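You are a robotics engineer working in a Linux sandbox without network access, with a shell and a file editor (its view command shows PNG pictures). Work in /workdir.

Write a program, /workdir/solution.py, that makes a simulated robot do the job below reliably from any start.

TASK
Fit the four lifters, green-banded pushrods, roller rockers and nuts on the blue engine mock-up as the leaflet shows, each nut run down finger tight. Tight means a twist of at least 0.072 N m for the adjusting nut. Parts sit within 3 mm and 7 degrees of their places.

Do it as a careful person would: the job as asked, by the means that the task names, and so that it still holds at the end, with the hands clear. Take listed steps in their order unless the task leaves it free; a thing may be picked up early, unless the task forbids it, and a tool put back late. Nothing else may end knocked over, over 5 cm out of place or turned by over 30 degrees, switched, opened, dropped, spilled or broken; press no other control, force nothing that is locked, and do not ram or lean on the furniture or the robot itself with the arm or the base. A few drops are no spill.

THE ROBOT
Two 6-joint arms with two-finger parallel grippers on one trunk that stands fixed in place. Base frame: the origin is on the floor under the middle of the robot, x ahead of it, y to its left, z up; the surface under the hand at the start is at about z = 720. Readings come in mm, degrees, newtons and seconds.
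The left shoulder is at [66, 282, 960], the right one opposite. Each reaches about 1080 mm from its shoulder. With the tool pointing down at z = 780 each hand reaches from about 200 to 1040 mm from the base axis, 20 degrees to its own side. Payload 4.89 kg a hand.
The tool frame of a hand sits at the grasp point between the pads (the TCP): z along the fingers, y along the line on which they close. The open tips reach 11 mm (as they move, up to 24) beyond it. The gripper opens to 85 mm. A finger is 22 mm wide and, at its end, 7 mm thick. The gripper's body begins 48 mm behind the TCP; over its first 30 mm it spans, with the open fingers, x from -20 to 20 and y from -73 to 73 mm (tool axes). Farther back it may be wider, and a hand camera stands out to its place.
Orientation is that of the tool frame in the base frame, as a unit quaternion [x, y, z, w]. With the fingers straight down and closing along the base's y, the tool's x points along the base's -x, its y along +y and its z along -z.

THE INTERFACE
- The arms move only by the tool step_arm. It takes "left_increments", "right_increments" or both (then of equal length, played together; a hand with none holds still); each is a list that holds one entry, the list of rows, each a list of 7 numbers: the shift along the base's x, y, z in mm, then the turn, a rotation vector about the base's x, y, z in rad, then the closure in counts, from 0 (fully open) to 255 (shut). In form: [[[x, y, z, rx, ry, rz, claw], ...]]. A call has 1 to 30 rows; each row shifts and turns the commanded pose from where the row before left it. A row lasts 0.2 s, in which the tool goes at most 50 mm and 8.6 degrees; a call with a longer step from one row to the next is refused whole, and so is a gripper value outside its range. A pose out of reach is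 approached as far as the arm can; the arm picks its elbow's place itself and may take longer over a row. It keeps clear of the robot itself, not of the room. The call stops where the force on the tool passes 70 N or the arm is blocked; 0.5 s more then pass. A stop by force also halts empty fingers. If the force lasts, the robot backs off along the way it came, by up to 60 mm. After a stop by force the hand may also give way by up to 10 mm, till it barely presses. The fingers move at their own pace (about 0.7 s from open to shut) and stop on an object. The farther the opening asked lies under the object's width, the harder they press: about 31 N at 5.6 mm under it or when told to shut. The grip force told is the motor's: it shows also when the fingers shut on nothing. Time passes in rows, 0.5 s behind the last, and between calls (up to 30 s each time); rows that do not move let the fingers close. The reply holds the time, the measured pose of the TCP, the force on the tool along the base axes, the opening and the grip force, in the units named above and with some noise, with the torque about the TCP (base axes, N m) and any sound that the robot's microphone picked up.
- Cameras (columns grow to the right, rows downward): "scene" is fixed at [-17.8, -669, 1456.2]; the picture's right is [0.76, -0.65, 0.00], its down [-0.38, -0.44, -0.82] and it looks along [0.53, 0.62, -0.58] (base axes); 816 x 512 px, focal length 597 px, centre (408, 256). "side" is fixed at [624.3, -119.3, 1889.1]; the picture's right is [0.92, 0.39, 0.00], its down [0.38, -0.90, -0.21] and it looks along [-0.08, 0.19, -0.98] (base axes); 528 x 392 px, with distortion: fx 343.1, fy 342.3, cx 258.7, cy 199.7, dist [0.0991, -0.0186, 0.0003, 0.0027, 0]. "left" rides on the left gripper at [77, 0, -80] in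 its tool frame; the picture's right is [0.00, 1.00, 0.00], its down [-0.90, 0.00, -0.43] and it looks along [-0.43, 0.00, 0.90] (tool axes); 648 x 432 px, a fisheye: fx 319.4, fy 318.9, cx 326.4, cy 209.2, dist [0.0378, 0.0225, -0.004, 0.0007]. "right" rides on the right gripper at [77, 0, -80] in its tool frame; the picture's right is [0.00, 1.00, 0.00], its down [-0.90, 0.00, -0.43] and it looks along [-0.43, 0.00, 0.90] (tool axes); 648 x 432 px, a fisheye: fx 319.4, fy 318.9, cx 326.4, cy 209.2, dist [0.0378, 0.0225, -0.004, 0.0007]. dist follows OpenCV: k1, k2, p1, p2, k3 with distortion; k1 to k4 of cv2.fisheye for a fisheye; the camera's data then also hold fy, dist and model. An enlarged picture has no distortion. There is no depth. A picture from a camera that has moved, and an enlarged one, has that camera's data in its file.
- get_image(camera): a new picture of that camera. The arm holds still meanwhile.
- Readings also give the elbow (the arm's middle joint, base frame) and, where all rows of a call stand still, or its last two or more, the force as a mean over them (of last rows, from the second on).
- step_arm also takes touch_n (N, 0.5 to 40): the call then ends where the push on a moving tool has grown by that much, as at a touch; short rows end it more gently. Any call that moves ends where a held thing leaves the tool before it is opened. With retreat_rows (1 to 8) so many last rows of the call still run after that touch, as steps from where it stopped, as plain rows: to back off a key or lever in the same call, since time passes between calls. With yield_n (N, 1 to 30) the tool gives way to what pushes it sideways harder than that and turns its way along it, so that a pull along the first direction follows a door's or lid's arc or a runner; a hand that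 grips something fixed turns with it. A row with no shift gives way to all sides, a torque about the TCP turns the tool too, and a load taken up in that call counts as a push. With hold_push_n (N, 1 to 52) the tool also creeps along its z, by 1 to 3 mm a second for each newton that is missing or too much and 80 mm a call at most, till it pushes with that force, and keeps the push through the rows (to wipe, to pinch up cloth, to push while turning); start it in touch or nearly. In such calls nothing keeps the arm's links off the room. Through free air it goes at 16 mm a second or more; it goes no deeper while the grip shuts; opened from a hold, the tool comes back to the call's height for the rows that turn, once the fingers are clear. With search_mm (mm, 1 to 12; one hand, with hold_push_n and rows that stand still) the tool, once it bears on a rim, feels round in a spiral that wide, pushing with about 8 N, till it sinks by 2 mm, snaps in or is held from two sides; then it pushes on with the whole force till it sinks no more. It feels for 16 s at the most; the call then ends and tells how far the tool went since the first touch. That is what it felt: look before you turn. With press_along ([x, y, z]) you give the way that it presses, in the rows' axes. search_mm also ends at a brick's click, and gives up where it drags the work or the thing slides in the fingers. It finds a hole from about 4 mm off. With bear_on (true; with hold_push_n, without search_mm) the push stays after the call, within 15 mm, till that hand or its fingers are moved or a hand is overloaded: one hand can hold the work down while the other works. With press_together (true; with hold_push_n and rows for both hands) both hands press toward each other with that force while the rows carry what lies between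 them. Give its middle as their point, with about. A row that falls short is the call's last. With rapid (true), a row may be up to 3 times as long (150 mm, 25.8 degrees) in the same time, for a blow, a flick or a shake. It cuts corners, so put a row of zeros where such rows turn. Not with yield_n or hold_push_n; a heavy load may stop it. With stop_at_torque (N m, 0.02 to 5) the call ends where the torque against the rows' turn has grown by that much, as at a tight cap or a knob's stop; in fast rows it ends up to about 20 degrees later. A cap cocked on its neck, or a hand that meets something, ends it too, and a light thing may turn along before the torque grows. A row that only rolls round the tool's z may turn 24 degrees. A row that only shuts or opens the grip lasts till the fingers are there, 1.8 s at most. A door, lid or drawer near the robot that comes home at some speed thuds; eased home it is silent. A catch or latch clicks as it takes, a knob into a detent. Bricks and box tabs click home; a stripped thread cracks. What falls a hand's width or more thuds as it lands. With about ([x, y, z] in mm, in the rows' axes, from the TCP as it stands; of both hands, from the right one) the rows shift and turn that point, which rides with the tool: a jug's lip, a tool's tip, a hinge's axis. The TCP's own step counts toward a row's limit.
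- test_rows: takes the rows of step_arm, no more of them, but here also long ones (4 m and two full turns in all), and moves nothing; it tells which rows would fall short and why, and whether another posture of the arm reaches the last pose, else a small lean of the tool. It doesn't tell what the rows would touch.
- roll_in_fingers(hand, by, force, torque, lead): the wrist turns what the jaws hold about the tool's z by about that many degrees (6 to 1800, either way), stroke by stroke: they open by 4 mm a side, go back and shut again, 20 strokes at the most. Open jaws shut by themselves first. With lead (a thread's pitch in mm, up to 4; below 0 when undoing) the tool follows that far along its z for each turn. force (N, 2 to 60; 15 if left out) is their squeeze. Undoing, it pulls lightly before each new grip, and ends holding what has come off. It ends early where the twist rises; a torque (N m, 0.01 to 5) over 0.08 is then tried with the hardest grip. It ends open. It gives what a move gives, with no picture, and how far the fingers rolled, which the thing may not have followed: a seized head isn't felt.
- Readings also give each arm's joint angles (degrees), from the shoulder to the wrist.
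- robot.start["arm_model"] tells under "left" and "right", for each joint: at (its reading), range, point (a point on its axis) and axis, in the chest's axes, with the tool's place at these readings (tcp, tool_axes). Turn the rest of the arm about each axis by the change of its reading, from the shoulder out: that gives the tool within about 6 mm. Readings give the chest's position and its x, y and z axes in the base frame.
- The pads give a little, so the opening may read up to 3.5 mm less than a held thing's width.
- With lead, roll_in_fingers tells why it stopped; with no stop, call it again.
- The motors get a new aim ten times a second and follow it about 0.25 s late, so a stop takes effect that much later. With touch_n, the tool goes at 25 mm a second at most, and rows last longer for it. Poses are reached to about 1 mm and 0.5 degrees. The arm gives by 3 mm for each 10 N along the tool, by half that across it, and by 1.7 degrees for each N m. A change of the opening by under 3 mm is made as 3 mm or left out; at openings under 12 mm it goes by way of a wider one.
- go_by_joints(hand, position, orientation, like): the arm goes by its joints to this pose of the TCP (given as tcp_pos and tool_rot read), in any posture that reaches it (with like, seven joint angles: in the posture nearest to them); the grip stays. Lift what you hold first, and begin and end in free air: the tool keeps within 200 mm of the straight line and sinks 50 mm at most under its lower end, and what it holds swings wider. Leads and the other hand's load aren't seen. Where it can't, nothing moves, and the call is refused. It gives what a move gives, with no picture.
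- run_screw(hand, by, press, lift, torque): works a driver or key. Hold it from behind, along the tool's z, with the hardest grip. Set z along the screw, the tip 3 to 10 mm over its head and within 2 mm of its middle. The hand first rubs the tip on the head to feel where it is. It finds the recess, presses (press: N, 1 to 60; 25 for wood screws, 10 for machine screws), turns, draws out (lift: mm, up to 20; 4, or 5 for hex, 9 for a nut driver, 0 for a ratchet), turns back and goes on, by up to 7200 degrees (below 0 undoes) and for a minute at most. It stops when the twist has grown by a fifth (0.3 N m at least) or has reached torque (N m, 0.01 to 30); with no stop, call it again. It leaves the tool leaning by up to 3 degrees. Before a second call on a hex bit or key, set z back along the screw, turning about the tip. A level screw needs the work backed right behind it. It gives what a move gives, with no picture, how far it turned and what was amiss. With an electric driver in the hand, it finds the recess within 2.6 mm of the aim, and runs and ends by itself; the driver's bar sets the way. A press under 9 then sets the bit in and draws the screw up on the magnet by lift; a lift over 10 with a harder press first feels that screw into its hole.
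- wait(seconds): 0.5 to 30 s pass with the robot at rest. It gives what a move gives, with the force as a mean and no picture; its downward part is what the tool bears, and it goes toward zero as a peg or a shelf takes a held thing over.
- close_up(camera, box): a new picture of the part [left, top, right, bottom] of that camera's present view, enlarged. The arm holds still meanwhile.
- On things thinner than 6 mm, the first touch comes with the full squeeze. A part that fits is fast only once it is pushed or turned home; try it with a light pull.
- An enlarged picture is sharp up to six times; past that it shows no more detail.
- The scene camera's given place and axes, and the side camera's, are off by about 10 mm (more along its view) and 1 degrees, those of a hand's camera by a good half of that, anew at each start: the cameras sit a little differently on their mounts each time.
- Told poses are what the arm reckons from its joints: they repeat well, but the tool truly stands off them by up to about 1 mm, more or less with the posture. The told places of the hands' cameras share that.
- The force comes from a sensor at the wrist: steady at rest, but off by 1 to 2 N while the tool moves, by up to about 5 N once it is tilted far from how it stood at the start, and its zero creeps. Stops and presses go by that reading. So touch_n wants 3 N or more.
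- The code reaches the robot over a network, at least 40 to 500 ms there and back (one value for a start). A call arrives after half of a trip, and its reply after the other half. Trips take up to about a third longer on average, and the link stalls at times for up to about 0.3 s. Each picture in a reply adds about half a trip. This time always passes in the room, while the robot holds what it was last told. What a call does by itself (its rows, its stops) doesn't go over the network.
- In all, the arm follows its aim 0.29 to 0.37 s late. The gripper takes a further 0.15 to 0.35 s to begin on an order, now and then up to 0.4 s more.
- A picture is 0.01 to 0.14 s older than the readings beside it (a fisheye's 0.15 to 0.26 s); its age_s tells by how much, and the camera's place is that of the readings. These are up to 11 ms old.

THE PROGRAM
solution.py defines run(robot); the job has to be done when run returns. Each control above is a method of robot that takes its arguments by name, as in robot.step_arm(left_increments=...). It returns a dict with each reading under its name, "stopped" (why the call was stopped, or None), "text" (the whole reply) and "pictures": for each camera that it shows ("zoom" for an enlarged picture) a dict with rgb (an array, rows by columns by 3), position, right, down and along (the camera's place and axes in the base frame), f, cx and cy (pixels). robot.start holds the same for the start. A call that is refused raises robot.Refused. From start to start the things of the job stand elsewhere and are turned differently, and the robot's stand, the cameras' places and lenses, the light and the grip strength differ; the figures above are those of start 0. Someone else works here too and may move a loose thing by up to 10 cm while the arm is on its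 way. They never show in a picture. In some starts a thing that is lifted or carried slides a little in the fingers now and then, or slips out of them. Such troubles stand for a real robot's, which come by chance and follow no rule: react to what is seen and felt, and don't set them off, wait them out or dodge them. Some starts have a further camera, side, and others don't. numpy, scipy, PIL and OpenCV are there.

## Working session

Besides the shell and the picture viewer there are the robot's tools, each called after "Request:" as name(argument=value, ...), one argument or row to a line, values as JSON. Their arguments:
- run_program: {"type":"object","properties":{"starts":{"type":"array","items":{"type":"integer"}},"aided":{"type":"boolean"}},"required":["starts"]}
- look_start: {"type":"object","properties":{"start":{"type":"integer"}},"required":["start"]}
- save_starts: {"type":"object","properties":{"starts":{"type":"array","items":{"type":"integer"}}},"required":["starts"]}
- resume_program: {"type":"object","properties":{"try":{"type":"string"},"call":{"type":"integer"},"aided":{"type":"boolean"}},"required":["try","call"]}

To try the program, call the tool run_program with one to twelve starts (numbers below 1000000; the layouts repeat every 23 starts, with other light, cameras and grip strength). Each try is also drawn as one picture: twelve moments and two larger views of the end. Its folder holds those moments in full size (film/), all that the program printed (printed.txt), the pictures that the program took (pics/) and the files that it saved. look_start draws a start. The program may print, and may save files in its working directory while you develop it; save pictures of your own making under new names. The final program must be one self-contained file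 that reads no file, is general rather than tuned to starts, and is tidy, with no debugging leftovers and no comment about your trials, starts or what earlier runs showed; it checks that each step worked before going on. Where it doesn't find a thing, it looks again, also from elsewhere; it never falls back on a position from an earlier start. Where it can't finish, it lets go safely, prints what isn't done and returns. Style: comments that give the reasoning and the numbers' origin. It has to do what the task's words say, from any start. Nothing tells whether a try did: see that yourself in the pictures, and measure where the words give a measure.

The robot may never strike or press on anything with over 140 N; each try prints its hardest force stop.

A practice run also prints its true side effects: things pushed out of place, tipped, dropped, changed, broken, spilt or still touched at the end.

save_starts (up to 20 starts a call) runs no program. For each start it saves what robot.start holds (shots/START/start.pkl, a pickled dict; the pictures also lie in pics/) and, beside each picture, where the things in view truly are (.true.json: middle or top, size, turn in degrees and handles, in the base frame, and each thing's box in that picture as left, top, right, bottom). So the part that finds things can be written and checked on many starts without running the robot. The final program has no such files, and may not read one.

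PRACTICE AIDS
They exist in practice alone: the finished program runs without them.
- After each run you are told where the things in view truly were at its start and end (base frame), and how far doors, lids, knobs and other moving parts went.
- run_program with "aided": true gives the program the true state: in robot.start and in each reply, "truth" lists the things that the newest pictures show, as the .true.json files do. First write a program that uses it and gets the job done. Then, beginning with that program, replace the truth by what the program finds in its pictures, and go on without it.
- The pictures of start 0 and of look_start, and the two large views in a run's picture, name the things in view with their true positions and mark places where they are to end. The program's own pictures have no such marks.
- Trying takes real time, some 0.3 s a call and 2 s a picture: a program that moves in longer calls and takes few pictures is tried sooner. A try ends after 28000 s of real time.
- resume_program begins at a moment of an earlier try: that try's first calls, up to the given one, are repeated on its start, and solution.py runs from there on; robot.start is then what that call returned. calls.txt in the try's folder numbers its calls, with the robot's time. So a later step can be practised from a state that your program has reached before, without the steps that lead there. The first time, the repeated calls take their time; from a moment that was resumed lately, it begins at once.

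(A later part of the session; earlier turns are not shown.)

```bash
cd /workdir && cat src/j_things.py src/k_scene.py
```

```text
# ------------------------------------------------------------------------------ the loose things

# What a search goes by: pictures, what hides things in them, and a patch in the engine's frame
# with the heights at which something may lie there.
Search = namedtuple("Search", "views screens engine xs ys floors")
# A tool pose in a part's frame, the width there, a mark for its drawbacks, and if it can fit the part.
Grip = namedtuple("Grip", "tool width cost final")


def scanned(search, edges, yaws, count):
    return scan(search.views, search.engine, search.xs, search.ys, edges, yaws, search.screens, count)


class Board:
    """A wooden board that stands loose beside the engine, somewhere within a span of y."""

    def __init__(self, name, ys, width, top, marks, fittings=()):
        self.name, self.ys, self.middle = name, ys, top * Z
        self.solids = [box((-130, 130), (-width / 2, width / 2), (0, top)), *fittings]
        edges = np.vstack([rectangle((-130, 130), (-width / 2, width / 2), top, 12), *marks])
        self.shape, self.figure = Shape(edges), edges[edges[:, 2] == top]

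    def locate(self, views, engine, screens):
        frames = scan(views, engine, (-240, 300), self.ys, self.figure, np.arange(-45, 46, 1.5), screens, 6)
        return self.shape.fit(views, frames, screens, free=(1, 1, 0, 0, 0, 1))


ROD_HOLES = lattice([35, 100], [-48, 0, 48], [0])
PEGS = ([(-95, y, 4, 19) for y in (-54, -18, 18, 54)]
        + [(x, y, radius, top) for x in (-5, 85) for y in (-35, 35) for radius, top in ((5, 32), (8, 20))])
STAND = Board("pushrod stand", (110, 470), 140, 30,
              [rim(12, 30, 12, at=at) for at in lattice([-100, -45], [-28, 28])])
PEG_BOARD = Board("peg board", (-470, -110), 150, 10,
                  [rim(radius, top, 8, at=(x, y)) for x, y, radius, top in PEGS],
                  [post(x, y, radius, (10, top)) for x, y, radius, top in PEGS])
PUMP_TRAY = Board("pump tray", (-640, -330), 150, 18,
                  [rim(8, 20, 8, at=(107, y)) for y in (-55, -18, 18, 55)],
                  [box((-108, -90), (-55, 55), (18, 50)), box((-58, -12), (-62, 62), (18, 60)),
                   box((28, 52), (-56, 52), (18, 40)), box((98, 116), (-66, 66), (18, 28))])


def round_grip(width, height, tilt, overlap, deepest):
    """A tool pose on a round part, tilted from its axis; a positive tilt has the camera on top.

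    The pads, 22 mm wide, reach beyond the axis by the overlap, so that they bear on the part
    around the given height and still clear what it lies on.
    """
    sin, cos = np.sin(np.radians(tilt)) + 1e-9, np.cos(np.radians(tilt)) + 1e-9
    inset = min(11, overlap / abs(2 * cos))
    depth = min(deepest, (overlap - inset * abs(cos)) / abs(sin))
    aside = (inset - 11) * np.sign(sin * cos)
    return shift(z=height) @ turn(Y, tilt) @ DOWN @ shift(aside, 0, depth - fingertip(width))


def lying(search, half, z, count):
    """Guesses for a round part on its side: either way round, level or propped up at one end."""
    outline = rectangle((-half[0], half[0]), (-half[1], half[1]), z, 4)
    for frame in scanned(search, outline, np.arange(0, 180, 6), count):
        yield [frame @ shift(z=z + lift) @ turn(Y, end + slope) for end in (90, -90)
               for slope, lift in ((0, 0), (15, 3), (-15, 3), (30, 6), (-30, 6))]


class Part:
    """A kind of part to be fitted; the defaults are those of the round ones.

    `seat` is its frame when fitted at y = 0 of the engine. `way` lists its frames there from where
    it is let go out to free air, and at `entry` mm above the second of these it can first touch.
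    `rests` are the ways to set it down, and `turns` the turns that leave it unchanged.
    """

    middle = np.zeros(3)
    turns = [turn(Z, degrees) for degrees in range(0, 360, 15)]
    is_steady = True  # whether it may be lifted off at a slant

    def fit(self, views, frames, screens):
        """The best frame; the other way round is tried too, as the two ends look much alike."""
        frame, _ = self.shape.fit(views, frames, screens)
        others = [frame @ turn(X, end) @ turn(Z, roll) @ shift(z=along)
                  for end in (0, 180) for roll in (0, 30) for along in (-1.5, 1.5)]
        return self.shape.fit(views, [frame, *others], screens, reach=2.5)

    def is_tinted(self, views, frame, screens):
        """Whether the colours allow it: steel is neither golden nor banded."""
        axis = carry(frame, lattice([0], [0], np.arange(-16, 17, 4)))
        return all(tint(colour, views, axis, screens).mean() < 0.4 for colour in (golden, green, red))


class Lifter(Part):
    """Its z axis points out of the cup."""

    name, solids = "lifter", [post(0, 0, 11, (-25, 25))]
    shape = Shape(rim(8.9, 25, 24), rim(10.8, 25, 24, Z, True), rim(10.8, -25, 16, -Z, True),
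                  flanks(11, (2, 24), 6), flanks(11, (-24, -9), 4),
                  rim(10.9, -8.3, 14, 0 * Z, True), rim(10.9, 1.4, 10, 0 * Z, True))
    seat = shift(BORE_X, 0, 71)
    way, entry = [shift(BORE_X, 0, z) for z in (75, 75, 95, 116)], 29
    rests = [shift(z=25), shift(z=11) @ turn(Y, 90)]
    # The head overhangs the bores, so the hand has to lean away from it by 30 degrees or more.
    grips = [Grip(round_grip(22, height, tilt, overlap, 5 if abs(tilt) < 50 else 8), 22,
                  abs(abs(tilt) - 40) / 40 + 8 / overlap, height > 0 and 30 <= abs(tilt) <= 90)
             for tilt in (0, 15, -15, 30, -30, 38, -38, *range(45, 316, 15)) for height in (17, 0, -15)
             for overlap in (20, 9, 6.5) for tilt in [(tilt + 180) % 360 - 180]]

    def guesses(self, search):
        for floor in search.floors:
            end = np.vstack([rim(radius, floor + 50, 16) for radius in (8.9, 10.8)])
            for frame in scanned(search, end, [0], 6):
                yield [frame @ shift(z=floor + 50) @ turn(axis, lean) @ shift(z=-25)
                       for axis, lean in ((X, 0), (X, 15), (X, -15), (Y, 15), (Y, -15))]
            yield from lying(search, (25, 11.3), floor + 11, 6)


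class Rod(Part):
    """A pushrod, alike at both ends. Its foot's ball rests 1 mm under the rim of the lifter's cup."""

    is_steady = False
    seat, *way = [shift(BORE_X, 0, 95 + lift) @ turn(Y, lean) @ shift(z=80.5)
                  for lift, lean in ((0, 11), (0, 9.5), (0, 0), (22, 0))]
    entry, rests = 8, [shift(z=4) @ turn(Y, 90)]
    # A rod that lies flat is gripped with the whole edge of the pads, or it would swivel.
    grips = [Grip(round_grip(8, 74, tilt, 22, 10), 8, abs(tilt) / 15, True) for tilt in range(-45, 46, 15)]
    grips += [Grip(round_grip(8, height, side * tilt, 2.6, 10), 8, 5 + (90 - tilt) / 10 - height / 30, True)
              for height in (60, 25, 0) for side in (1, -1) for tilt in (90, 80, 70, 55)]

    def __init__(self, name, length, colour):
        self.name, self.half, self.colour = name, length / 2, colour
        self.turns = Part.turns + [way @ turn(X, 180) for way in Part.turns]
        self.solids = [post(0, 0, 4, (-self.half, self.half))]
        self.shape = Shape(flanks(4, (7 - self.half, self.half - 7), 22),
                           *[rim(4, end * 36, 8, 0 * Z, True) for end in (1, -1)],
                           *[dome(4, end * (self.half - 4)) for end in (1, -1)])

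    def fit(self, views, frames, screens):
        frame, _ = self.shape.fit(views, frames, screens)
        return self.shape.fit(views, [frame @ shift(z=along) for along in range(-30, 31, 3)], screens, 2.5)

    def is_tinted(self, views, frame, screens):
        band = carry(frame, lattice([0], [0], np.arange(-28, 29, 4)))
        return np.percentile(tint(self.colour, views, band, screens), 70) > 0.5

    def in_stand(self, hole):
        """Guesses for a rod in a hole of the stand: it stands 4 mm up, and leans by 2 degrees."""
        return [hole @ shift(z=18) @ pose(axes=spin(lean)) @ shift(z=self.half - 14) for lean in ring(0.03, 0, 6)]

    def guesses(self, search):
        """Wherever two pictures show a band: each puts it on a plane, and the planes cross in it."""
        bands = []
        for view in search.views:
            mask = self.colour(cv2.GaussianBlur(np.float32(view.rgb), (0, 0), 1.5))
            count, labels, stats, _ = cv2.connectedComponentsWithStats(np.uint8(mask))
            for label in np.flatnonzero(stats[1:, cv2.CC_STAT_AREA] > 150) + 1:
                sights = view.sights(np.argwhere(labels == label)[:, ::-1]) @ view.frame[:3, :3].T
                bands.append((view.eye, unit(sights.mean(0)), np.linalg.eigh(sights.T @ sights)[1][:, 0]))
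        for (eye, sight, plane), (eye2, sight2, plane2) in itertools.combinations(bands, 2):
            if angle(sight, sight2) > 8 and norm(np.cross(plane, plane2)) > 0.12:
                far, far2 = np.linalg.lstsq(np.column_stack([sight, -sight2]), eye2 - eye, rcond=None)[0]
                middle = eye + far * sight
                if far > 100 and norm(eye2 + far2 * sight2 - middle) < 12 and -15 < middle[2] - BENCH_Z < 300:
                    along = unit(np.cross(plane, plane2))
                    middle = np.linalg.solve([plane, plane2, along], [plane @ eye, plane2 @ eye2, along @ middle])
                    yield [aimed(middle, along, plane)]


class Rocker(Part):
    """Its frame lies in the pivot, with z along the stud's hole and x toward the roller."""

    name, middle, turns = "rocker", np.array([2.3, 0, 7.3]), [np.eye(4)]
    solids = [Solid(turn(X, 90), (15.7, 15.7, 13), True),
              Solid(shift(31, 0, 19.3) @ turn(X, 90), (7.2, 7.2, 9.3), True),
              box((10, 30), (-10, 10), (11, 29)), box((-34, -12), (-9, 9), (1, 9)),
              box((-26, 24), (-12, 12), (8, 23)).moved(turn(Y, -21))]
    shape = Shape(prism([(-34, 8.5, 6.7), (-33.8, 8.5, 2.8), (-20.6, 10.4, -2.5), (-14.4, 12.3, -7),
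                         (-9.6, 12.4, -12.8), (-3, 12.4, -15.8), (3, 12.4, -15.8), (9.6, 12.4, -12.8),
                         (14.4, 12.4, -7), (15.9, 12.4, 0), (16.5, 11.6, 7.3), (21, 9.4, 11),
                         (31, 9.4, 12), (36, 9.4, 14), (38.3, 9.4, 19.6), (35.4, 9.4, 25.6), (27, 9.4, 29),
                         (20.3, 9.6, 30.1), (14.3, 12, 29.6), (-8.7, 12.2, 21.7), (-28, 9.8, 12.4)]),
                  *[creases(ring(9, 12.8 * side, 10)[:, [0, 2, 1]], ring(1, 0, 10)[:, [1, 2, 0]] * (1, 1, -1),
                            side * Y, 0 * Y) for side in (1, -1)], channels=gilding)
    seat = shift(z=253.6)
    way, entry = [shift(z=z) for z in (253.6, 253.6, 280, 304)], 39
    # Set on its boss a little nose down, it rolls on until the roller bears too.
    rests = [shift(z=15.7 + abs(roll) / 5) @ turn(X, roll) @ turn(Y, 18) for roll in (0, 12, -12)]
    rests += [shift(z=13) @ turn(X, roll) for roll in (90, -90)]
    # It is fitted by the pivot's caps. One on its side is taken by its ends, or by back and boss.
    grips = [Grip(turn(Y, tilt) @ turn(Z, way) @ DOWN @ shift(z=depth - fingertip(26)), 26,
                  abs(tilt + 30) / 30 + (way == 0) + 3 / depth, abs(tilt) <= 105)
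             for tilt in range(-180, 180, 15) for way in (180, 0) for depth in (6, 2)]
    grips += [Grip(shift(*at) @ turn(Y, slope) @ turn(X, tilt) @ turn(Z, way) @ DOWN @ shift(z=5 - fingertip(width)),
                   width, 3, False)
              for at, slope, width in (((2, 0, 12.8), -12.7, 73.7), ((-1.4, 0, 3.5), 69, 39))
              for tilt in range(-180, 180, 10) for way in (90, -90)]
    ways = [turn(Z, yaw) @ way @ shift(-2.3, 0, -7.3) for yaw in range(0, 360, 20) for way in
            (turn(Y, 45), turn(Y, 20), turn(Y, -25), turn(X, 80), turn(X, -80), turn(Y, 200))]

    def fit(self, views, frames, screens):
        """Fits twice, the second time trying every way to lie around the middle first found."""
        frame, _ = self.shape.fit(views, frames, screens, reach=9)
        others = [pose(carry(frame, self.middle)) @ way for way in self.ways]
        return self.shape.fit(views, [shift(z=z) @ frame for z in (-8, -4, 0, 4, 8)] + others, screens, reach=5)

    def is_tinted(self, views, frame, screens):
        return tint(golden, views, carry(frame, lattice([-25, -10, 10, 25], [-7, 7], [12])), screens).mean() > 0.25

    def guesses(self, search):
        """Wherever all pictures show gold a little above a floor."""
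        xs, ys = np.arange(*search.xs, 4), np.arange(*search.ys, 4)
        grid = carry(search.engine, lattice(xs, ys, np.add(search.floors, 18)))
        gold = tint(golden, search.views, grid, search.screens).reshape(len(xs), len(ys), -1)
        gold = ndimage.gaussian_filter(gold ** 2, (3.3, 3.3, 0), mode="constant")
        peaks = (gold == ndimage.maximum_filter(gold, (7, 7, 3))) & (gold > 0.08)
        for place in grid[peaks.ravel()]:
            yield [pose(place) @ way for way in self.ways]


class Nut(Part):
    """Its z axis points out of the hexagon's end. It drops 9 mm over the stud, then turns 7 mm."""

    name, solids = "nut", [post(0, 0, 7.6, (-21, 7)), post(0, 0, 8.5, (7, 21))]
    shape = Shape(flanks(7.65, (-20, 6), 8), rim(7.4, -21, 14, -Z, True), rim(5.9, -21, 8, -Z),
                  rim(5, 20.8, 10, Z, True), hexagon(15.8, (7, 19)), rim(8, 6.9, 10, 0 * Z, True))
    seat = shift(z=279)
    way, entry = [shift(z=z) for z in (286, 286, 300, 316)], 13
    rests = [shift(z=8.5) @ turn(Y, 90)]
    grips = [Grip(round_grip(18, height, side * tilt, overlap, 6), 18,
                  abs(tilt - 50) / 40 + (side < 0) + 12 / overlap, height > 0 and tilt <= 90)
             for tilt in (0, 20, 35, 45, 55, 65, 78, 90, 110, 130, 150) for side in (1, -1)
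             for height in (14, -8) for overlap in (20, 6.5, 5, 3.5)]

    def guesses(self, search):
        for floor in search.floors:
            yield from lying(search, (20.5, 8.3), floor + 8, 8)
            end = np.vstack([rim(radius, floor + 41, 12) for radius in (5, 8.3)])
            for frame in scanned(search, end, [0], 2):
                yield [frame @ shift(z=floor + 21) @ turn(Z, yaw) for yaw in (0, 20, 40)]


LIFTER, ROCKER, NUT = Lifter(), Rocker(), Nut()
GREEN_ROD, RED_ROD = Rod("pushrod", 169, green), Rod("red-banded pushrod", 179, red)


# ----------------------------------------------------------------- what is known of the bench

class Thing:
    """A board or a part, where it was last seen. A fitted part also has its station."""

    def __init__(self, kind, frame, score=1.0):
        self.kind, self.frame, self.score, self.station = kind, frame, score, None

    @property
    def middle(self):
        return carry(self.frame, self.kind.middle)

    @property
    def solids(self):
        return placed(self.frame, self.kind.solids)


@functools.cache
def skin(kind):
    return Cloud([(solid.surface(4), 0) for solid in kind.solids])


class Scene:
    """The engine and the things around it."""

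    FLOORS = (0, 9, 19, 30)  # the bench, the base plate or peg board, the tray and the stand
    LIKELY = 0.36  # the least score of a part; most false fits stay under it

    def __init__(self, engine):
        self.engine, self.things = engine, []
        self.mirages = []  # things that a closer look did not bear out

    def solids(self, but=()):
        solids = [*ENGINE, *FIXTURES, BENCH]
        # Till a board is found, all of its span is avoided up to the top of what stands on it.
        solids += [box((-150, 220), np.add(board.ys, (30, -30)), (0, top))
                   for board, top in ((STAND, 185), (PUMP_TRAY, 60)) if not self.loose(board)]
        return (placed(self.engine, solids) + TRUNK
                + [solid for thing in self.things if thing not in but for solid in thing.solids])

    def screens(self, but=()):
        """What hides things, a little shrunk so as not to hide what rests on it."""
        solids = placed(self.engine, [*ENGINE, *FIXTURES[1:5]])
        solids += [solid for thing in self.things if thing not in but for solid in thing.solids]
        return [solid.grown(-0.5) for solid in solids]

    def loose(self, kind):
        return [thing for thing in self.things if thing.kind is kind and thing.station is None]

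    def open_stations(self, kind):
        return [y for y in STATIONS if not any(t.kind is kind and t.station == y for t in self.things)]

    def footing(self, thing, room):
        """How far a part would have to sink to rest on something; below 0 if it is sunk in."""
        drops = np.arange(-8, 12, 0.5)
        free = [room.clearance(skin(thing.kind), shift(z=-drop) @ thing.frame, 2) > -0.5 for drop in drops]
        return drops[np.flatnonzero(free)[-1]] - 0.25 if any(free) else -np.inf

    def candidates(self, kind, search, groups, but=()):
        """A thing for each group of guesses that leads to a likely fit in a possible place."""
        room, found = Room(self.solids(but)), []
        for frames in groups:
            middle = carry(frames[0], kind.middle)
            if any(norm(thing.middle - middle) < 6 and thing.score > 0.6 for thing in found):
                continue
            marks = carry(frames[0], kind.shape.points[::6])
            views = [view for view in search.views if len(view.shows(marks, search.screens)) > len(marks) / 3]
            if not any(norm(view.eye - views[0].eye) > 20 for view in views):
                continue
            frame, _ = kind.fit(views, frames, search.screens)
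            thing = Thing(kind, frame, kind.shape.score(views, frame, search.screens, 1.0))
            if thing.score > self.LIKELY and kind.is_tinted(views, frame, search.screens):
                if -5 < room.clearance(skin(kind), frame) < 10 or abs(self.footing(thing, room)) < 8:
                    found.append(thing)
        return found

    def admit(self, things):
        """Takes in the likeliest of the things, as many as are missing, and none within another."""
        for thing in sorted(things, key=lambda thing: -thing.score):
            parts = [t for t in self.things if isinstance(t.kind, Part)]
            room = Room(TRUNK + [solid for part in parts for solid in part.solids])
            is_mirage = any(m.kind is thing.kind and norm(m.middle - thing.middle) < 12 for m in self.mirages)
            if (sum(part.kind is thing.kind for part in parts) < 4 and not (is_mirage and thing.score < 0.6)
                    and room.distances(thing.middle[None]).min() > 1.5
                    and room.clearance(skin(thing.kind), thing.frame) > -6):
                self.things.append(thing)

    def take_stock(self, views, xs, ys, floors):
        """Finds all loose things anew. Those known by colour come first, and then hide others."""
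        self.things = [t for t in self.things if t.station is not None or isinstance(t.kind, Board)]
        for board in (STAND, PEG_BOARD, PUMP_TRAY):
            frame, score = board.locate(views, self.engine, self.screens(self.things))
            if score > 0.25:
                self.things = [t for t in self.things if t.kind is not board] + [Thing(board, frame, score)]

        def search():
            return Search(views, self.screens(), self.engine, xs, ys, floors)

        holes = [stand.frame @ shift(*hole) for stand in self.loose(STAND) for hole in ROD_HOLES]
        self.admit([rod for kind in (GREEN_ROD, RED_ROD) for rod in
                    self.candidates(kind, search(), map(kind.in_stand, holes), self.loose(STAND))])
        for kinds in ([GREEN_ROD], [ROCKER], [LIFTER, NUT]):
            self.admit([thing for kind in kinds if len(self.loose(kind)) < len(self.open_stations(kind))
                        for thing in self.candidates(kind, search(), kind.guesses(search()))])

    def holders(self, thing):
        """The thing itself, and the stand if the thing is in one of its holes."""
        return [thing] + [stand for stand in self.loose(STAND) if abs(thing.frame[2, 2]) > 0.98
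                          and Room(stand.solids).clearance(skin(thing.kind), thing.frame) < -8]

    def measure(self, thing, views):
        """Finds a part again in close pictures, wherever near it may be; tells whether it did."""
        x, y, z = carry(inverse(self.engine), thing.middle)
        floors = self.FLOORS if z < 60 else z - np.array([8, 16, 25])
        search = Search(views, self.screens([thing]), self.engine, (x - 70, x + 70), (y - 70, y + 70), floors)
        groups = [[thing.frame], *thing.kind.guesses(search)]
        found = self.candidates(thing.kind, search, groups, self.holders(thing))
        if found:
            best = max(found, key=lambda other: other.score - norm(other.middle - thing.middle) / 300)
            thing.frame, thing.score = best.frame, best.score
        return bool(found)

    def moved_things(self, view, but=()):
        """The loose things that the picture ought to show well, and does not."""
        moved = []
        for thing in self.things:
            if thing.station is None and thing not in but:
                _, _, distance, _, shown = thing.kind.shape.compare(view, thing.frame[None], self.screens([thing]))
                if shown.sum() > 35 and np.mean(distance[shown] < 2.5) < 0.35:
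                    moved.append(thing)
        return moved
```

```bash
cd /workdir && cat src/l_plan.py src/m_job.py
```

```text
# ------------------------------------------------------------------------------ choosing a grip

# Where the hand takes or leaves a part: the part's frames from there out to free air, the opening
# of the empty hand and its shift out to free air, and a mark for how tight it all is.
Berth = namedtuple("Berth", "frames gap away cost")
# A part's move by one arm; without a station it is only set down in a better place.
Move = namedtuple("Move", "arm thing grip take put station cost")


def cheapest(options):
    return min(filter(None, options), key=lambda option: option.cost, default=None)


class GripPlanner:
    """Finds how one arm can take one part and put it somewhere, while the other arm rests."""

    TIGHT, ROOMY = 1.2, 12.0  # the least clearance allowed, and that beyond which more is no gain

    def __init__(self, scene, arm, other, thing):
        self.scene, self.arm, self.thing, self.kind = scene, arm, thing, thing.kind
        self.solids = scene.solids([thing]) + arm_solids(other.side, posture(other.side, other.rest))
        self.room, self.fittings = Room(self.solids), {}

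    def strain(self, grip, frame):
        """A mark for a hand that leans far, closes at a slant or is stretched out; None if it can't."""
        tool = frame @ grip.tool
        angles = posture(self.arm.side, tool, 4) if tool[2, 2] < 0.1 else None
        if angles is not None:
            return (angle(tool[:3, 2], -Z) / 55) ** 3 + 8 * tool[2, 1] ** 2 + max(0, 50 - angles[2]) / 12
        return None

    def berth(self, grip, frames):
        """How the hand can hold the part along these frames and leave it at the first; or None."""
        strain = self.strain(grip, frames[0])
        if strain is None:
            return None

        def tightness(gap, tools):
            planner, cost = Planner(self.arm.side, self.room, gap), 0.0
            for tool in tools:
                clearance = planner.clearance(tool, self.ROOMY)
                if clearance < self.TIGHT or posture(self.arm.side, tool, 2) is None:
                    return np.inf
                cost += 8 / clearance / len(tools)
            return cost

        tool, options = frames[0] @ grip.tool, []
        gaps = [gap for gap in (min(grip.width + 13, 85), grip.width + 7) if tightness(gap, [tool]) < np.inf]
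        carried = tightness(grip.width, [frame @ grip.tool for frame in frames]) if gaps else np.inf
        if carried == np.inf:
            return None
        # The open fingers can leave in any direction across the line on which they close.
        back, up = -tool[:3, 2], unit(Z - tool[2, 1] * tool[:3, 1])
        itself = Room(placed(frames[0], self.kind.solids))
        for gap, way in itertools.product(gaps, [back, up] if angle(back, up) > 15 else [back]):
            tools = [shift(*far * way) @ tool for far in (0, 10, 25, 48)]
            spare = [itself.clearance(hand_cloud(gap, ()), tool, 8) for tool in tools]
            if min(spare) > 2:
                cost = strain + carried + tightness(gap, tools) + 8 / min(spare)
                options.append(Berth(frames, gap, 48 * way, cost) if cost < np.inf else None)
        return cheapest(options)

    def lifts(self, frame):
        """The shifts by which the part itself comes free: straight up, or else at a slant."""
        room = Room(self.scene.solids(self.scene.holders(self.thing)))
        start = min(0, room.clearance(skin(self.kind), frame))
        ways = [Z, *unit(ring(0.6, 1, 8)), *unit(ring(2, 1, 8))] if self.kind.is_steady else [Z]
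        free = [[shift(*far * way) for far in (0, 12, 25, 45)] for way in ways if all(
            room.clearance(skin(self.kind), shift(*far * way) @ frame) > least
            for far, least in ((6, start - 1), (12, start - 1), (25, start - 0.5), (45, 0)))]
        return free[:1] if free and free[0][1][2, 3] == 12 else free[:3]

    def takes(self, frame, grips):
        """The grips in reach on a part that lies so, with its frame turned to suit: best first."""
        if len(self.kind.turns) > 1 and abs(frame[2, 2]) < 0.99:
            frame = aimed(frame[:3, 3], frame[:3, 2], Z)  # so that one turn closes level
        options = [(self.strain(grip, frame @ way), grip, frame @ way) for way in self.kind.turns
                   for grip in grips if (frame @ way @ grip.tool)[2, 2] < -0.3]
        return sorted(((strain + grip.cost, grip, turned_frame) for strain, grip, turned_frame in options
                       if strain is not None), key=lambda option: option[0])

    def fitting(self, grip):
        """The berth at the first open station that has one for this grip, and that station."""
        if id(grip) not in self.fittings:
            for y in self.scene.open_stations(self.kind):
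                way = [self.arm.engine @ shift(y=y) @ frame for frame in self.kind.way]
                put = cheapest(self.berth(grip, [frame @ about for frame in way])
                               for about in self.kind.turns[:24])
                self.fittings[id(grip)] = put, y
                if put:
                    break
        return self.fittings[id(grip)]

    def direct(self, frame=None):
        """The best move straight to the engine, or None."""
        frame = self.thing.frame if frame is None else frame
        lifts, moves = self.lifts(frame), []
        for _, grip, start in self.takes(frame, [grip for grip in self.kind.grips if grip.final]):
            if id(grip) in self.fittings and not self.fitting(grip)[0]:
                continue
            take = cheapest(self.berth(grip, [step @ start for step in lift]) for lift in lifts)
            put, station = self.fitting(grip) if take else (None, None)
            if put:
                moves.append(Move(self.arm, self.thing, grip, take, put, station, grip.cost + take.cost + put.cost))
                if len(moves) == 40:
                    break
        return cheapest(moves)

    def spots(self):
        """A few roomy places to set a part down, on the bench or on one of the engine's boards."""
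        points = [carry(self.scene.engine, lattice(np.arange(-120, 220, 10), np.arange(-420, 420, 10), [0]))]
        points += [carry(board.frame, lattice(np.arange(-90, 91, 10), np.arange(-30, 31, 10), board.kind.middle[2:]))
                   for board in self.scene.loose(PEG_BOARD)]
        points += [carry(board.frame, lattice([-5], [-25, 0, 25], [30])) for board in self.scene.loose(STAND)]
        points = np.vstack(points)
        # A ball 70 mm across has to fit there, and the room at the hand's height counts as well.
        around = (points[:, None] + np.vstack([ring(36, 4, 12), ring(20, 4, 8), [4 * Z]])).reshape(-1, 3)
        points = points[self.room.distances(around).min(0).reshape(len(points), -1).min(1) > 3]
        roominess = sum(np.minimum(self.room.distances(points + z * Z).min(0) / z, 1) for z in (40, 80, 160))
        spots = []
        for point in points[np.argsort(-roominess)]:
            if len(spots) < 6 and all(norm(point - spot) > 70 for spot in spots):
                spots.append(point)
        return spots

    def relays(self):
        """Moves that set the part down on a free spot, the more useful ways to rest first."""
        lifts, takes = self.lifts(self.thing.frame), {}
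        for _, grip, start in self.takes(self.thing.frame, self.kind.grips):
            take = cheapest(self.berth(grip, [step @ start for step in lift]) for lift in lifts)
            if take and (id(grip) not in takes or take.cost < takes[id(grip)][1].cost):
                takes[id(grip)] = grip, take
        takes = sorted(takes.values(), key=lambda pair: pair[0].cost + pair[1].cost)[:30]
        spots = self.spots() if takes else []
        for rest, spot in itertools.product(self.kind.rests, spots):
            moves = []
            for yaw, about in itertools.product(range(0, 360, 30), self.kind.turns[:24:12]):
                frame = pose(spot) @ turn(Z, yaw) @ rest @ about
                if self.room.clearance(skin(self.kind), shift(z=6) @ frame) < 4:
                    continue
                puts = ((grip, take, self.berth(grip, [shift(z=z) @ frame for z in (0, 0, 15, 40)]))
                        for grip, take in takes)
                moves += [Move(self.arm, self.thing, grip, take, put, None, grip.cost + take.cost + put.cost)
                          for grip, take, put in itertools.islice((p for p in puts if p[2]), 1)]
            yield from sorted(moves, key=lambda move: move.cost)[:8]


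# ------------------------------------------------------------------------------------- the job

DIRECTIONS = np.vstack([Z] + [unit(ring(np.tan(np.radians(lean)), 1, 12)) for lean in (12, 24, 36, 48)])
# Camera places in the engine's frame for the left hand (mirrored for the right), each with a roll.
# Those for calibrating differ widely in roll and tilt: that tells the camera's seat from the
# engine's place. Those for the survey list the middles of the patches of bench that they picture.
ENGINE_EYES = [((-210, 0, 440), 0), ((-90, 160, 490), -60), ((30, 30, 540), -90), ((-40, 0, 540), 0),
               ((-90, -160, 490), 60), ((130, 60, 520), 90)]
BESIDE, BEYOND = [(-70, 270), (130, 270)], [(-50, 470), (130, 470)]
SURVEY_EYES = [((-170, 80, 450), 0, [(-120, 0), (-100, 220)]), ((-90, 270, 420), 0, BESIDE),
               ((30, 440, 400), -60, BESIDE + BEYOND), ((170, 290, 420), 60, BESIDE + BEYOND),
               ((170, 90, 490), 90, [(180, 0), (180, 220)])]


class Job:
    """Looks, plans and acts, one part at a time."""

    def __init__(self, robot):
        self.robot, self.scene = robot, None
        self.arms = [Arm(robot, side) for side in ("left", "right")]
        self.holding = None  # the move under way, from the grip until the release
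        self.is_stale = True  # whether the bench has to be surveyed (again)
        self.failures = []  # the moves that went wrong

    def other(self, arm):
        return self.arms[arm is self.arms[0]]

    # ----- getting about

    def planner(self, arm, load=(), but=()):
        other = self.other(arm)
        room = Room(self.scene.solids(but) + arm_solids(other.side, other.angles))
        return Planner(arm.side, room, round(arm.gap), load)

    def go(self, arm, goal, load=(), but=()):
        planner = self.planner(arm, load, but)
        way = planner.route(arm.aim, goal)
        if way is None:
            raise Trouble(f"no free way for the {arm.side} arm")
        arm.travel(planner.paced(way))

    def park(self, arm):
        if norm((arm.rest - arm.tool)[:3, 3]) > 10:
            self.go(arm, arm.rest)

    # ----- looking

    def aim_camera(self, arm, point, eyes, roll=None):
        """Takes the camera to the best place in reach among (cost, eye) pairs; tells if it did."""
        options = []
        for (cost, eye), degrees in itertools.product(eyes, range(-180, 180, 30)):
            # The point is put 8 degrees above the picture's middle, away from the fingers.
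            camera = aimed(eye, point - eye, (self.scene.engine @ turn(Z, degrees))[:3, 1]) @ turn(X, -8)
            tool = camera @ inverse(HAND_CAMERA @ arm.mount)
            angles = posture(arm.side, tool, 3)
            if angles is not None:
                effort = 0.2 * norm(angles - arm.angles) if roll is None else 0.5 * abs(degrees - roll)
                options.append((cost + effort, tool))
        if options:
            self.park(self.other(arm))
        planner = self.planner(arm)
        opened = Planner(arm.side, planner.room, 85)
        tools = (tool for _, tool in sorted(options, key=lambda option: option[0]) if opened.clearance(tool) > 25)
        for tool in itertools.islice(tools, 3):
            way = planner.route(arm.aim, tool)
            if way:
                arm.travel(planner.paced(way))
                arm.set_gap(85)
                return True
        return False

    def look_from(self, arm, eye, roll, points, width):
        """Pictures of points from about a place, all in the engine's frame; none if out of reach."""
        eye, points = carry(self.scene.engine, eye), carry(self.scene.engine, points)
        wanted, far = unit(unit(eye - points).mean(0)), norm(eye - points).mean()
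        middle = eye - far * wanted
        eyes = [(3 * angle(way, wanted), middle + far * way) for way in (wanted, *DIRECTIONS)
                if angle(way, wanted) < 30]
        return [arm.picture(point, width) for point in points] if self.aim_camera(arm, middle, eyes, roll) else []

    def look_closely(self, arm, things, width, count):
        """Pictures of things from well apart, and from where little hides them."""
        middle = np.mean([thing.middle for thing in things], 0)
        marks = np.vstack([carry(thing.frame, thing.kind.shape.points[::3]) for thing in things])
        screens, views = self.scene.screens(things), []
        covered = np.array([hidden(middle + 400 * way, marks, screens).mean() for way in DIRECTIONS])
        for _ in range(count):
            apart = [min([angle(way, view.eye - middle) for view in views] + [45]) for way in DIRECTIONS]
            eyes = [(250 * share - 2.5 * degrees + abs(angle(way, Z) - 26) + far / 5, middle + far * way)
                    for way, share, degrees in zip(DIRECTIONS, covered, apart) for far in (220, 290, 370, 460)
                    if degrees > 10 and share < covered.min() + 0.5]
            if self.aim_camera(arm, middle, eyes):
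                views.append(arm.picture(middle, width))
        return views

    def find_engine(self):
        """Finds the engine roughly by its colour; then each hand measures it and its own camera."""
        cameras = self.robot.start["pictures"]
        frame, area = find_blue_engine([View(picture) for picture in cameras.values()])
        if area < 15000:  # square mm; the block shows about three times that
            for arm in self.arms:
                arm.travel(arm.line(shift(z=max(0, arm.rest[2, 3] - arm.aim[2, 3])) @ arm.aim, 12))
                arm.travel(arm.line(arm.rest, 12))
            frame, area = find_blue_engine([View(self.robot.get_image(camera=name)["pictures"][name])
                                            for name in cameras])
        if area < 8000:
            raise Trouble("the blue engine is not to be seen")
        self.scene = Scene(frame)
        for arm in sorted(self.arms, key=lambda arm: norm((arm.rest - frame)[:3, 3])):
            sign = 1 if arm.side == "left" else -1
            views = [view for (x, y, z), roll in ENGINE_EYES
                     for view in self.look_from(arm, (x, sign * y, z), sign * roll, [(5, 0, 210)], 300)]
            sightings = [(view, engine_in(view, self.scene.engine)) for view in views]
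            sightings = [pair for pair in sightings if pair[1] is not None]
            if len(sightings) >= 3:
                arm.mount, arm.engine = calibrate(sightings)
                self.scene.engine = between(self.able_arms()[0].engine, self.able_arms()[-1].engine, 0.5)
        if not self.able_arms():
            raise Trouble("neither hand's camera could measure the engine")

    def able_arms(self):
        return [arm for arm in self.arms if arm.engine is not None]

    def survey(self, jitter=0.0):
        """Pictures the bench all round the engine; with a jitter, from other places than before."""
        views = []
        for sign, (eye, roll, patches) in itertools.product((1, -1), SURVEY_EYES):
            eye = np.multiply(eye, (1, sign, 1)) + Planner.random.normal(0, jitter, 3) * (1, 1, 0)
            for arm in self.able_arms()[::sign]:
                pictures = self.look_from(arm, eye, sign * roll, [(x, sign * y, 0) for x, y in patches], 330)
                views += pictures
                if pictures:
                    break
        self.scene.take_stock(views, (-200, 330), (-560, 560), Scene.FLOORS)
        self.is_stale = False

    def engine_seen(self, arm, view, screens):
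        """The engine's frame as this very picture shows it, free of the arm's error in this posture."""
        frame, score = ENGINE_SHAPE.fit([view], arm.engine, screens, 2, (1, 1, 0, 0, 0, 0), view.frame[:3, :3])
        return frame if score > 0.25 and norm((frame - arm.engine)[:3, 3]) < 3 else arm.engine

    # ----- deciding

    def grip_planner(self, arm, thing):
        return GripPlanner(self.scene, arm, self.other(arm), thing)

    def setbacks(self, thing):
        """How often a move of this part, from about where it is, has gone wrong."""
        return sum(move.thing.kind is thing.kind and norm((move.take.frames[0] - thing.frame)[:3, 3]) < 20
                   for move in self.failures)

    def choose(self, things, arms):
        """The best move for one of the parts: to the engine, else to a spot from which it can go there."""
        planners = [self.grip_planner(arm, thing) for thing in sorted(things, key=self.setbacks) for arm in arms]
        moves = [planner.direct() for planner in planners]
        move = cheapest(move._replace(cost=move.cost + 5 * self.setbacks(move.thing)) for move in moves if move)
        if move:
            return move
        stopgaps = []
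        for planner in planners:
            onward = [self.grip_planner(arm, planner.thing) for arm in self.able_arms()]
            for move in itertools.islice(planner.relays(), 40):
                if any(next_planner.direct(move.put.frames[0]) for next_planner in onward):
                    return move
                stopgaps.append(move)
        return cheapest(stopgaps)

    # ----- handling a part

    def take(self, move):
        """Grips the part and lifts it clear."""
        arm, thing, berth = move.arm, move.thing, move.take
        arm.set_gap(berth.gap)
        self.go(arm, shift(*berth.away) @ berth.frames[0] @ move.grip.tool)
        # Someone may have moved things meanwhile; this last look also takes out the arm's error.
        view, screens = arm.picture(carry(berth.frames[0] @ move.grip.tool, 18 * Z), 170), self.scene.screens([thing])
        frame, score = thing.kind.shape.fit([view], thing.frame, screens, 3, (1, 1, 0, 0, 0, 0), view.frame[:3, :3])
        error = (frame - thing.frame)[:3, 3]
        if score < 0.2 or norm(error) > 3.5:
            if thing.kind.shape.compare(view, thing.frame[None], screens)[-1].mean() > 0.25:
                raise Trouble(f"the {thing.kind.name} is no longer where it was seen")
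            error = 0 * error
        tools = [shift(*error[:2], max(error[2], -0.5)) @ frame @ move.grip.tool for frame in berth.frames]
        if arm.feel(shift(*berth.away / 8) @ tools[0]):
            raise Trouble(f"the fingers met something on the way to the {thing.kind.name}")
        if arm.feel(tools[0]):
            arm.slide(shift(*berth.away / 40) @ arm.aim)
        arm.set_gap(0)
        if abs(arm.gap - move.grip.width + 1) > 3.5:  # the pads give, so the gap reads a little small
            gap = arm.gap
            arm.set_gap(berth.gap)
            raise Trouble(f"the fingers shut to {gap:.1f} mm, which is not on the {thing.kind.name}")
        self.holding, held = move, inverse(arm.tool) @ shift(*error) @ berth.frames[0]
        arm.slide(tools[-1] @ inverse(tools[0]) @ arm.aim)
        return held

    def in_hand(self, move, held, view):
        """The part's frame in the tool's: it may have slid or swivelled between the pads."""
        arm, kind = move.arm, move.thing.kind
        if arm.gap < move.grip.width - 5:
            raise Trouble(f"the {kind.name} has slipped out of the fingers")
        # The pads centre the part and set it square to them, whatever the picture makes of that.
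        def squared(frame):
            nominal = inverse(move.grip.tool)
            axis = int(abs(nominal[1, 2]) < 0.5) + 1
            was, now = (np.degrees(np.arctan2(f[0, axis], f[2, axis])) for f in (nominal, frame))
            return pose((frame[0, 3], nominal[1, 3], frame[2, 3]), (turn(Y, now - was) @ nominal)[:3, :3])

        held, pads = squared(held), shift(z=fingertip(move.grip.width) - 6)
        guesses = [arm.tool @ shift(z=-0.0) @ pads @ shift(x, 0, z) @ turn(Y, swivel) @ inverse(pads) @ held @ about
                   for x, z, swivel in lattice([0, -4, 4], [0, -4, 4], [0, -8, 8]) for about in kind.turns[:3:2]]
        frame, score = kind.shape.fit([view], guesses, (), 3, (1, 1, 1, 0.01, 1, 0.01), arm.tool[:3, :3])
        return squared(inverse(arm.tool) @ frame) if score > 0.35 else held

    def leave(self, move):
        """Lets go and draws the hand back."""
        move.arm.set_gap(move.put.gap)
        self.holding = None
        move.arm.slide(shift(*move.put.away) @ move.arm.aim)

    def bring(self, move, held):
        """Carries the part to where its way in begins; gives its frame in the hand and a picture."""
        arm, kind = move.arm, move.thing.kind
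        self.go(arm, move.put.frames[-1] @ move.grip.tool, placed(held, kind.solids), [move.thing])
        view = arm.picture(carry(arm.tool, 25 * Z), 130)
        return self.in_hand(move, held, view), view

    def set_down(self, move, held):
        held, _ = self.bring(move, held)
        tool = move.put.frames[0] @ inverse(held)
        move.arm.slide(shift(z=15) @ tool)
        if move.arm.feel(shift(z=-4) @ tool):
            move.arm.slide(shift(z=0.5) @ move.arm.aim)
        move.thing.frame = move.arm.tool @ held
        self.leave(move)

    def insert(self, move, held):
        """Lowers the part into its place by feel, and lets go only once it is down."""
        arm, thing, kind = move.arm, move.thing, move.thing.kind
        for _ in range(4):
            held, view = self.bring(move, held)
            screens = self.scene.screens([thing]) + placed(arm.tool @ held, kind.solids)
            error = self.engine_seen(arm, view, screens) @ inverse(arm.engine)
            release, down, *_, above = [error @ frame @ inverse(held) for frame in move.put.frames]
            arm.slide(above)
            arm.trim(shift(z=kind.entry) @ down)
            trim = shift(*(arm.aim - arm.tool)[:2, 3])
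            arm.feel(trim @ shift(z=-2) @ down)
            if 3 < (arm.tool - down)[2, 3] and kind is not GREEN_ROD and arm.gap > move.grip.width - 5:
                arm.search_down(5)
            if (arm.tool - down)[2, 3] < 3 and arm.gap > move.grip.width - 5:
                if kind is GREEN_ROD:
                    arm.travel(arm.line(shift(z=0.5) @ release @ inverse(down) @ arm.aim, 4))
                self.leave(move)
                thing.frame, thing.station = self.scene.engine @ shift(y=move.station) @ kind.seat, move.station
                return
            arm.slide(shift(z=(above - arm.aim)[2, 3]) @ arm.aim)
        raise Trouble(f"the {kind.name} did not go down into its place")

    def tighten(self, arm, nut):
        """Runs a nut down from straight above until the twist rises."""
        top, planner = arm.engine @ shift(y=nut.station) @ NUT.way[0], self.planner(arm, but=[nut])
        nut.frame = top
        # The tips end 2 mm up the hexagon, and so stay 4 mm above the rocker at the end.
        tools = [top @ turn(Z, yaw) @ DOWN @ shift(z=-9 - fingertip(17)) for yaw in range(0, 360, 30)]
        tools = [tool for tool in tools if all(planner.clearance(tool @ turn(Z, d), 5) > 2 for d in (-70, 0, 70))]
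        if not tools:
            raise Trouble("the nut is out of reach from above")
        tool = min(tools, key=lambda tool: abs(posture(arm.side, tool)[5]))
        self.go(arm, shift(z=30) @ tool)
        arm.set_gap(27)
        error = self.engine_seen(arm, arm.picture(top[:3, 3], 170), self.scene.screens()) @ inverse(arm.engine)
        arm.trim(shift(z=16) @ error @ tool)
        if arm.feel(shift(z=-16) @ arm.aim):
            raise Trouble("the fingers met something beside the nut")
        for _ in range(6):
            stopped = arm.roll(by=1800, force=15, torque=0.12, lead=1.06)
            if stopped:
                break
        arm.slide(shift(z=40) @ arm.aim)
        nut.frame = self.scene.engine @ shift(y=nut.station) @ NUT.seat
        if not stopped or "twist" not in stopped:
            raise Trouble(f"the nut did not come tight: {stopped}")

    # ----- the steps of the leaflet

    def advance(self, kind):
        """Fits one more part of a kind, or at least sets one down within better reach."""
        if self.is_stale or not self.scene.loose(kind):
            self.survey(0 if self.is_stale else 40)
        move = self.choose(self.scene.loose(kind), self.able_arms())
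        if not move:
            raise Trouble(f"no {kind.name} is to be seen where a hand can take it")
        arm, thing = move.arm, move.thing
        views = self.look_closely(arm, [thing], 230 if kind is GREEN_ROD else 150, 3)
        if not self.scene.measure(thing, views):
            self.scene.mirages.append(thing)
            raise Trouble(f"no {kind.name} is where one was seen")
        moved = self.scene.moved_things(arm.picture(thing.middle, 450), [thing])
        if moved:
            print("moved?", [t.kind.name for t in moved])
        move = self.choose([thing], [arm])
        if not move:
            return
        try:
            held = self.take(move)
            if move.station is None:
                self.set_down(move, held)
                return
            self.insert(move, held)
        except Trouble:
            self.failures.append(move)
            raise
        if kind is NUT:
            self.tighten(arm, thing)

    def recover(self):
        self.is_stale = True
        if self.holding:
            self.holding.arm.set_gap(self.holding.put.gap)
            self.holding = None

    def assemble(self):
        self.find_engine()
        for kind in (LIFTER, GREEN_ROD, ROCKER, NUT):
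            for _ in range(12):
                if self.scene.open_stations(kind):
                    try:
                        self.advance(kind)
                    except Trouble as trouble:
                        print(f"Trying again, as {trouble}.")
                        self.recover()
            if self.scene.open_stations(kind):
                raise Trouble(f"not every {kind.name} could be fitted")


def run(robot):
    job = Job(robot)
    try:
        job.assemble()
    except Trouble as trouble:
        print(f"Not done: {trouble}.")
    for arm in job.arms:
        job.park(arm)
```

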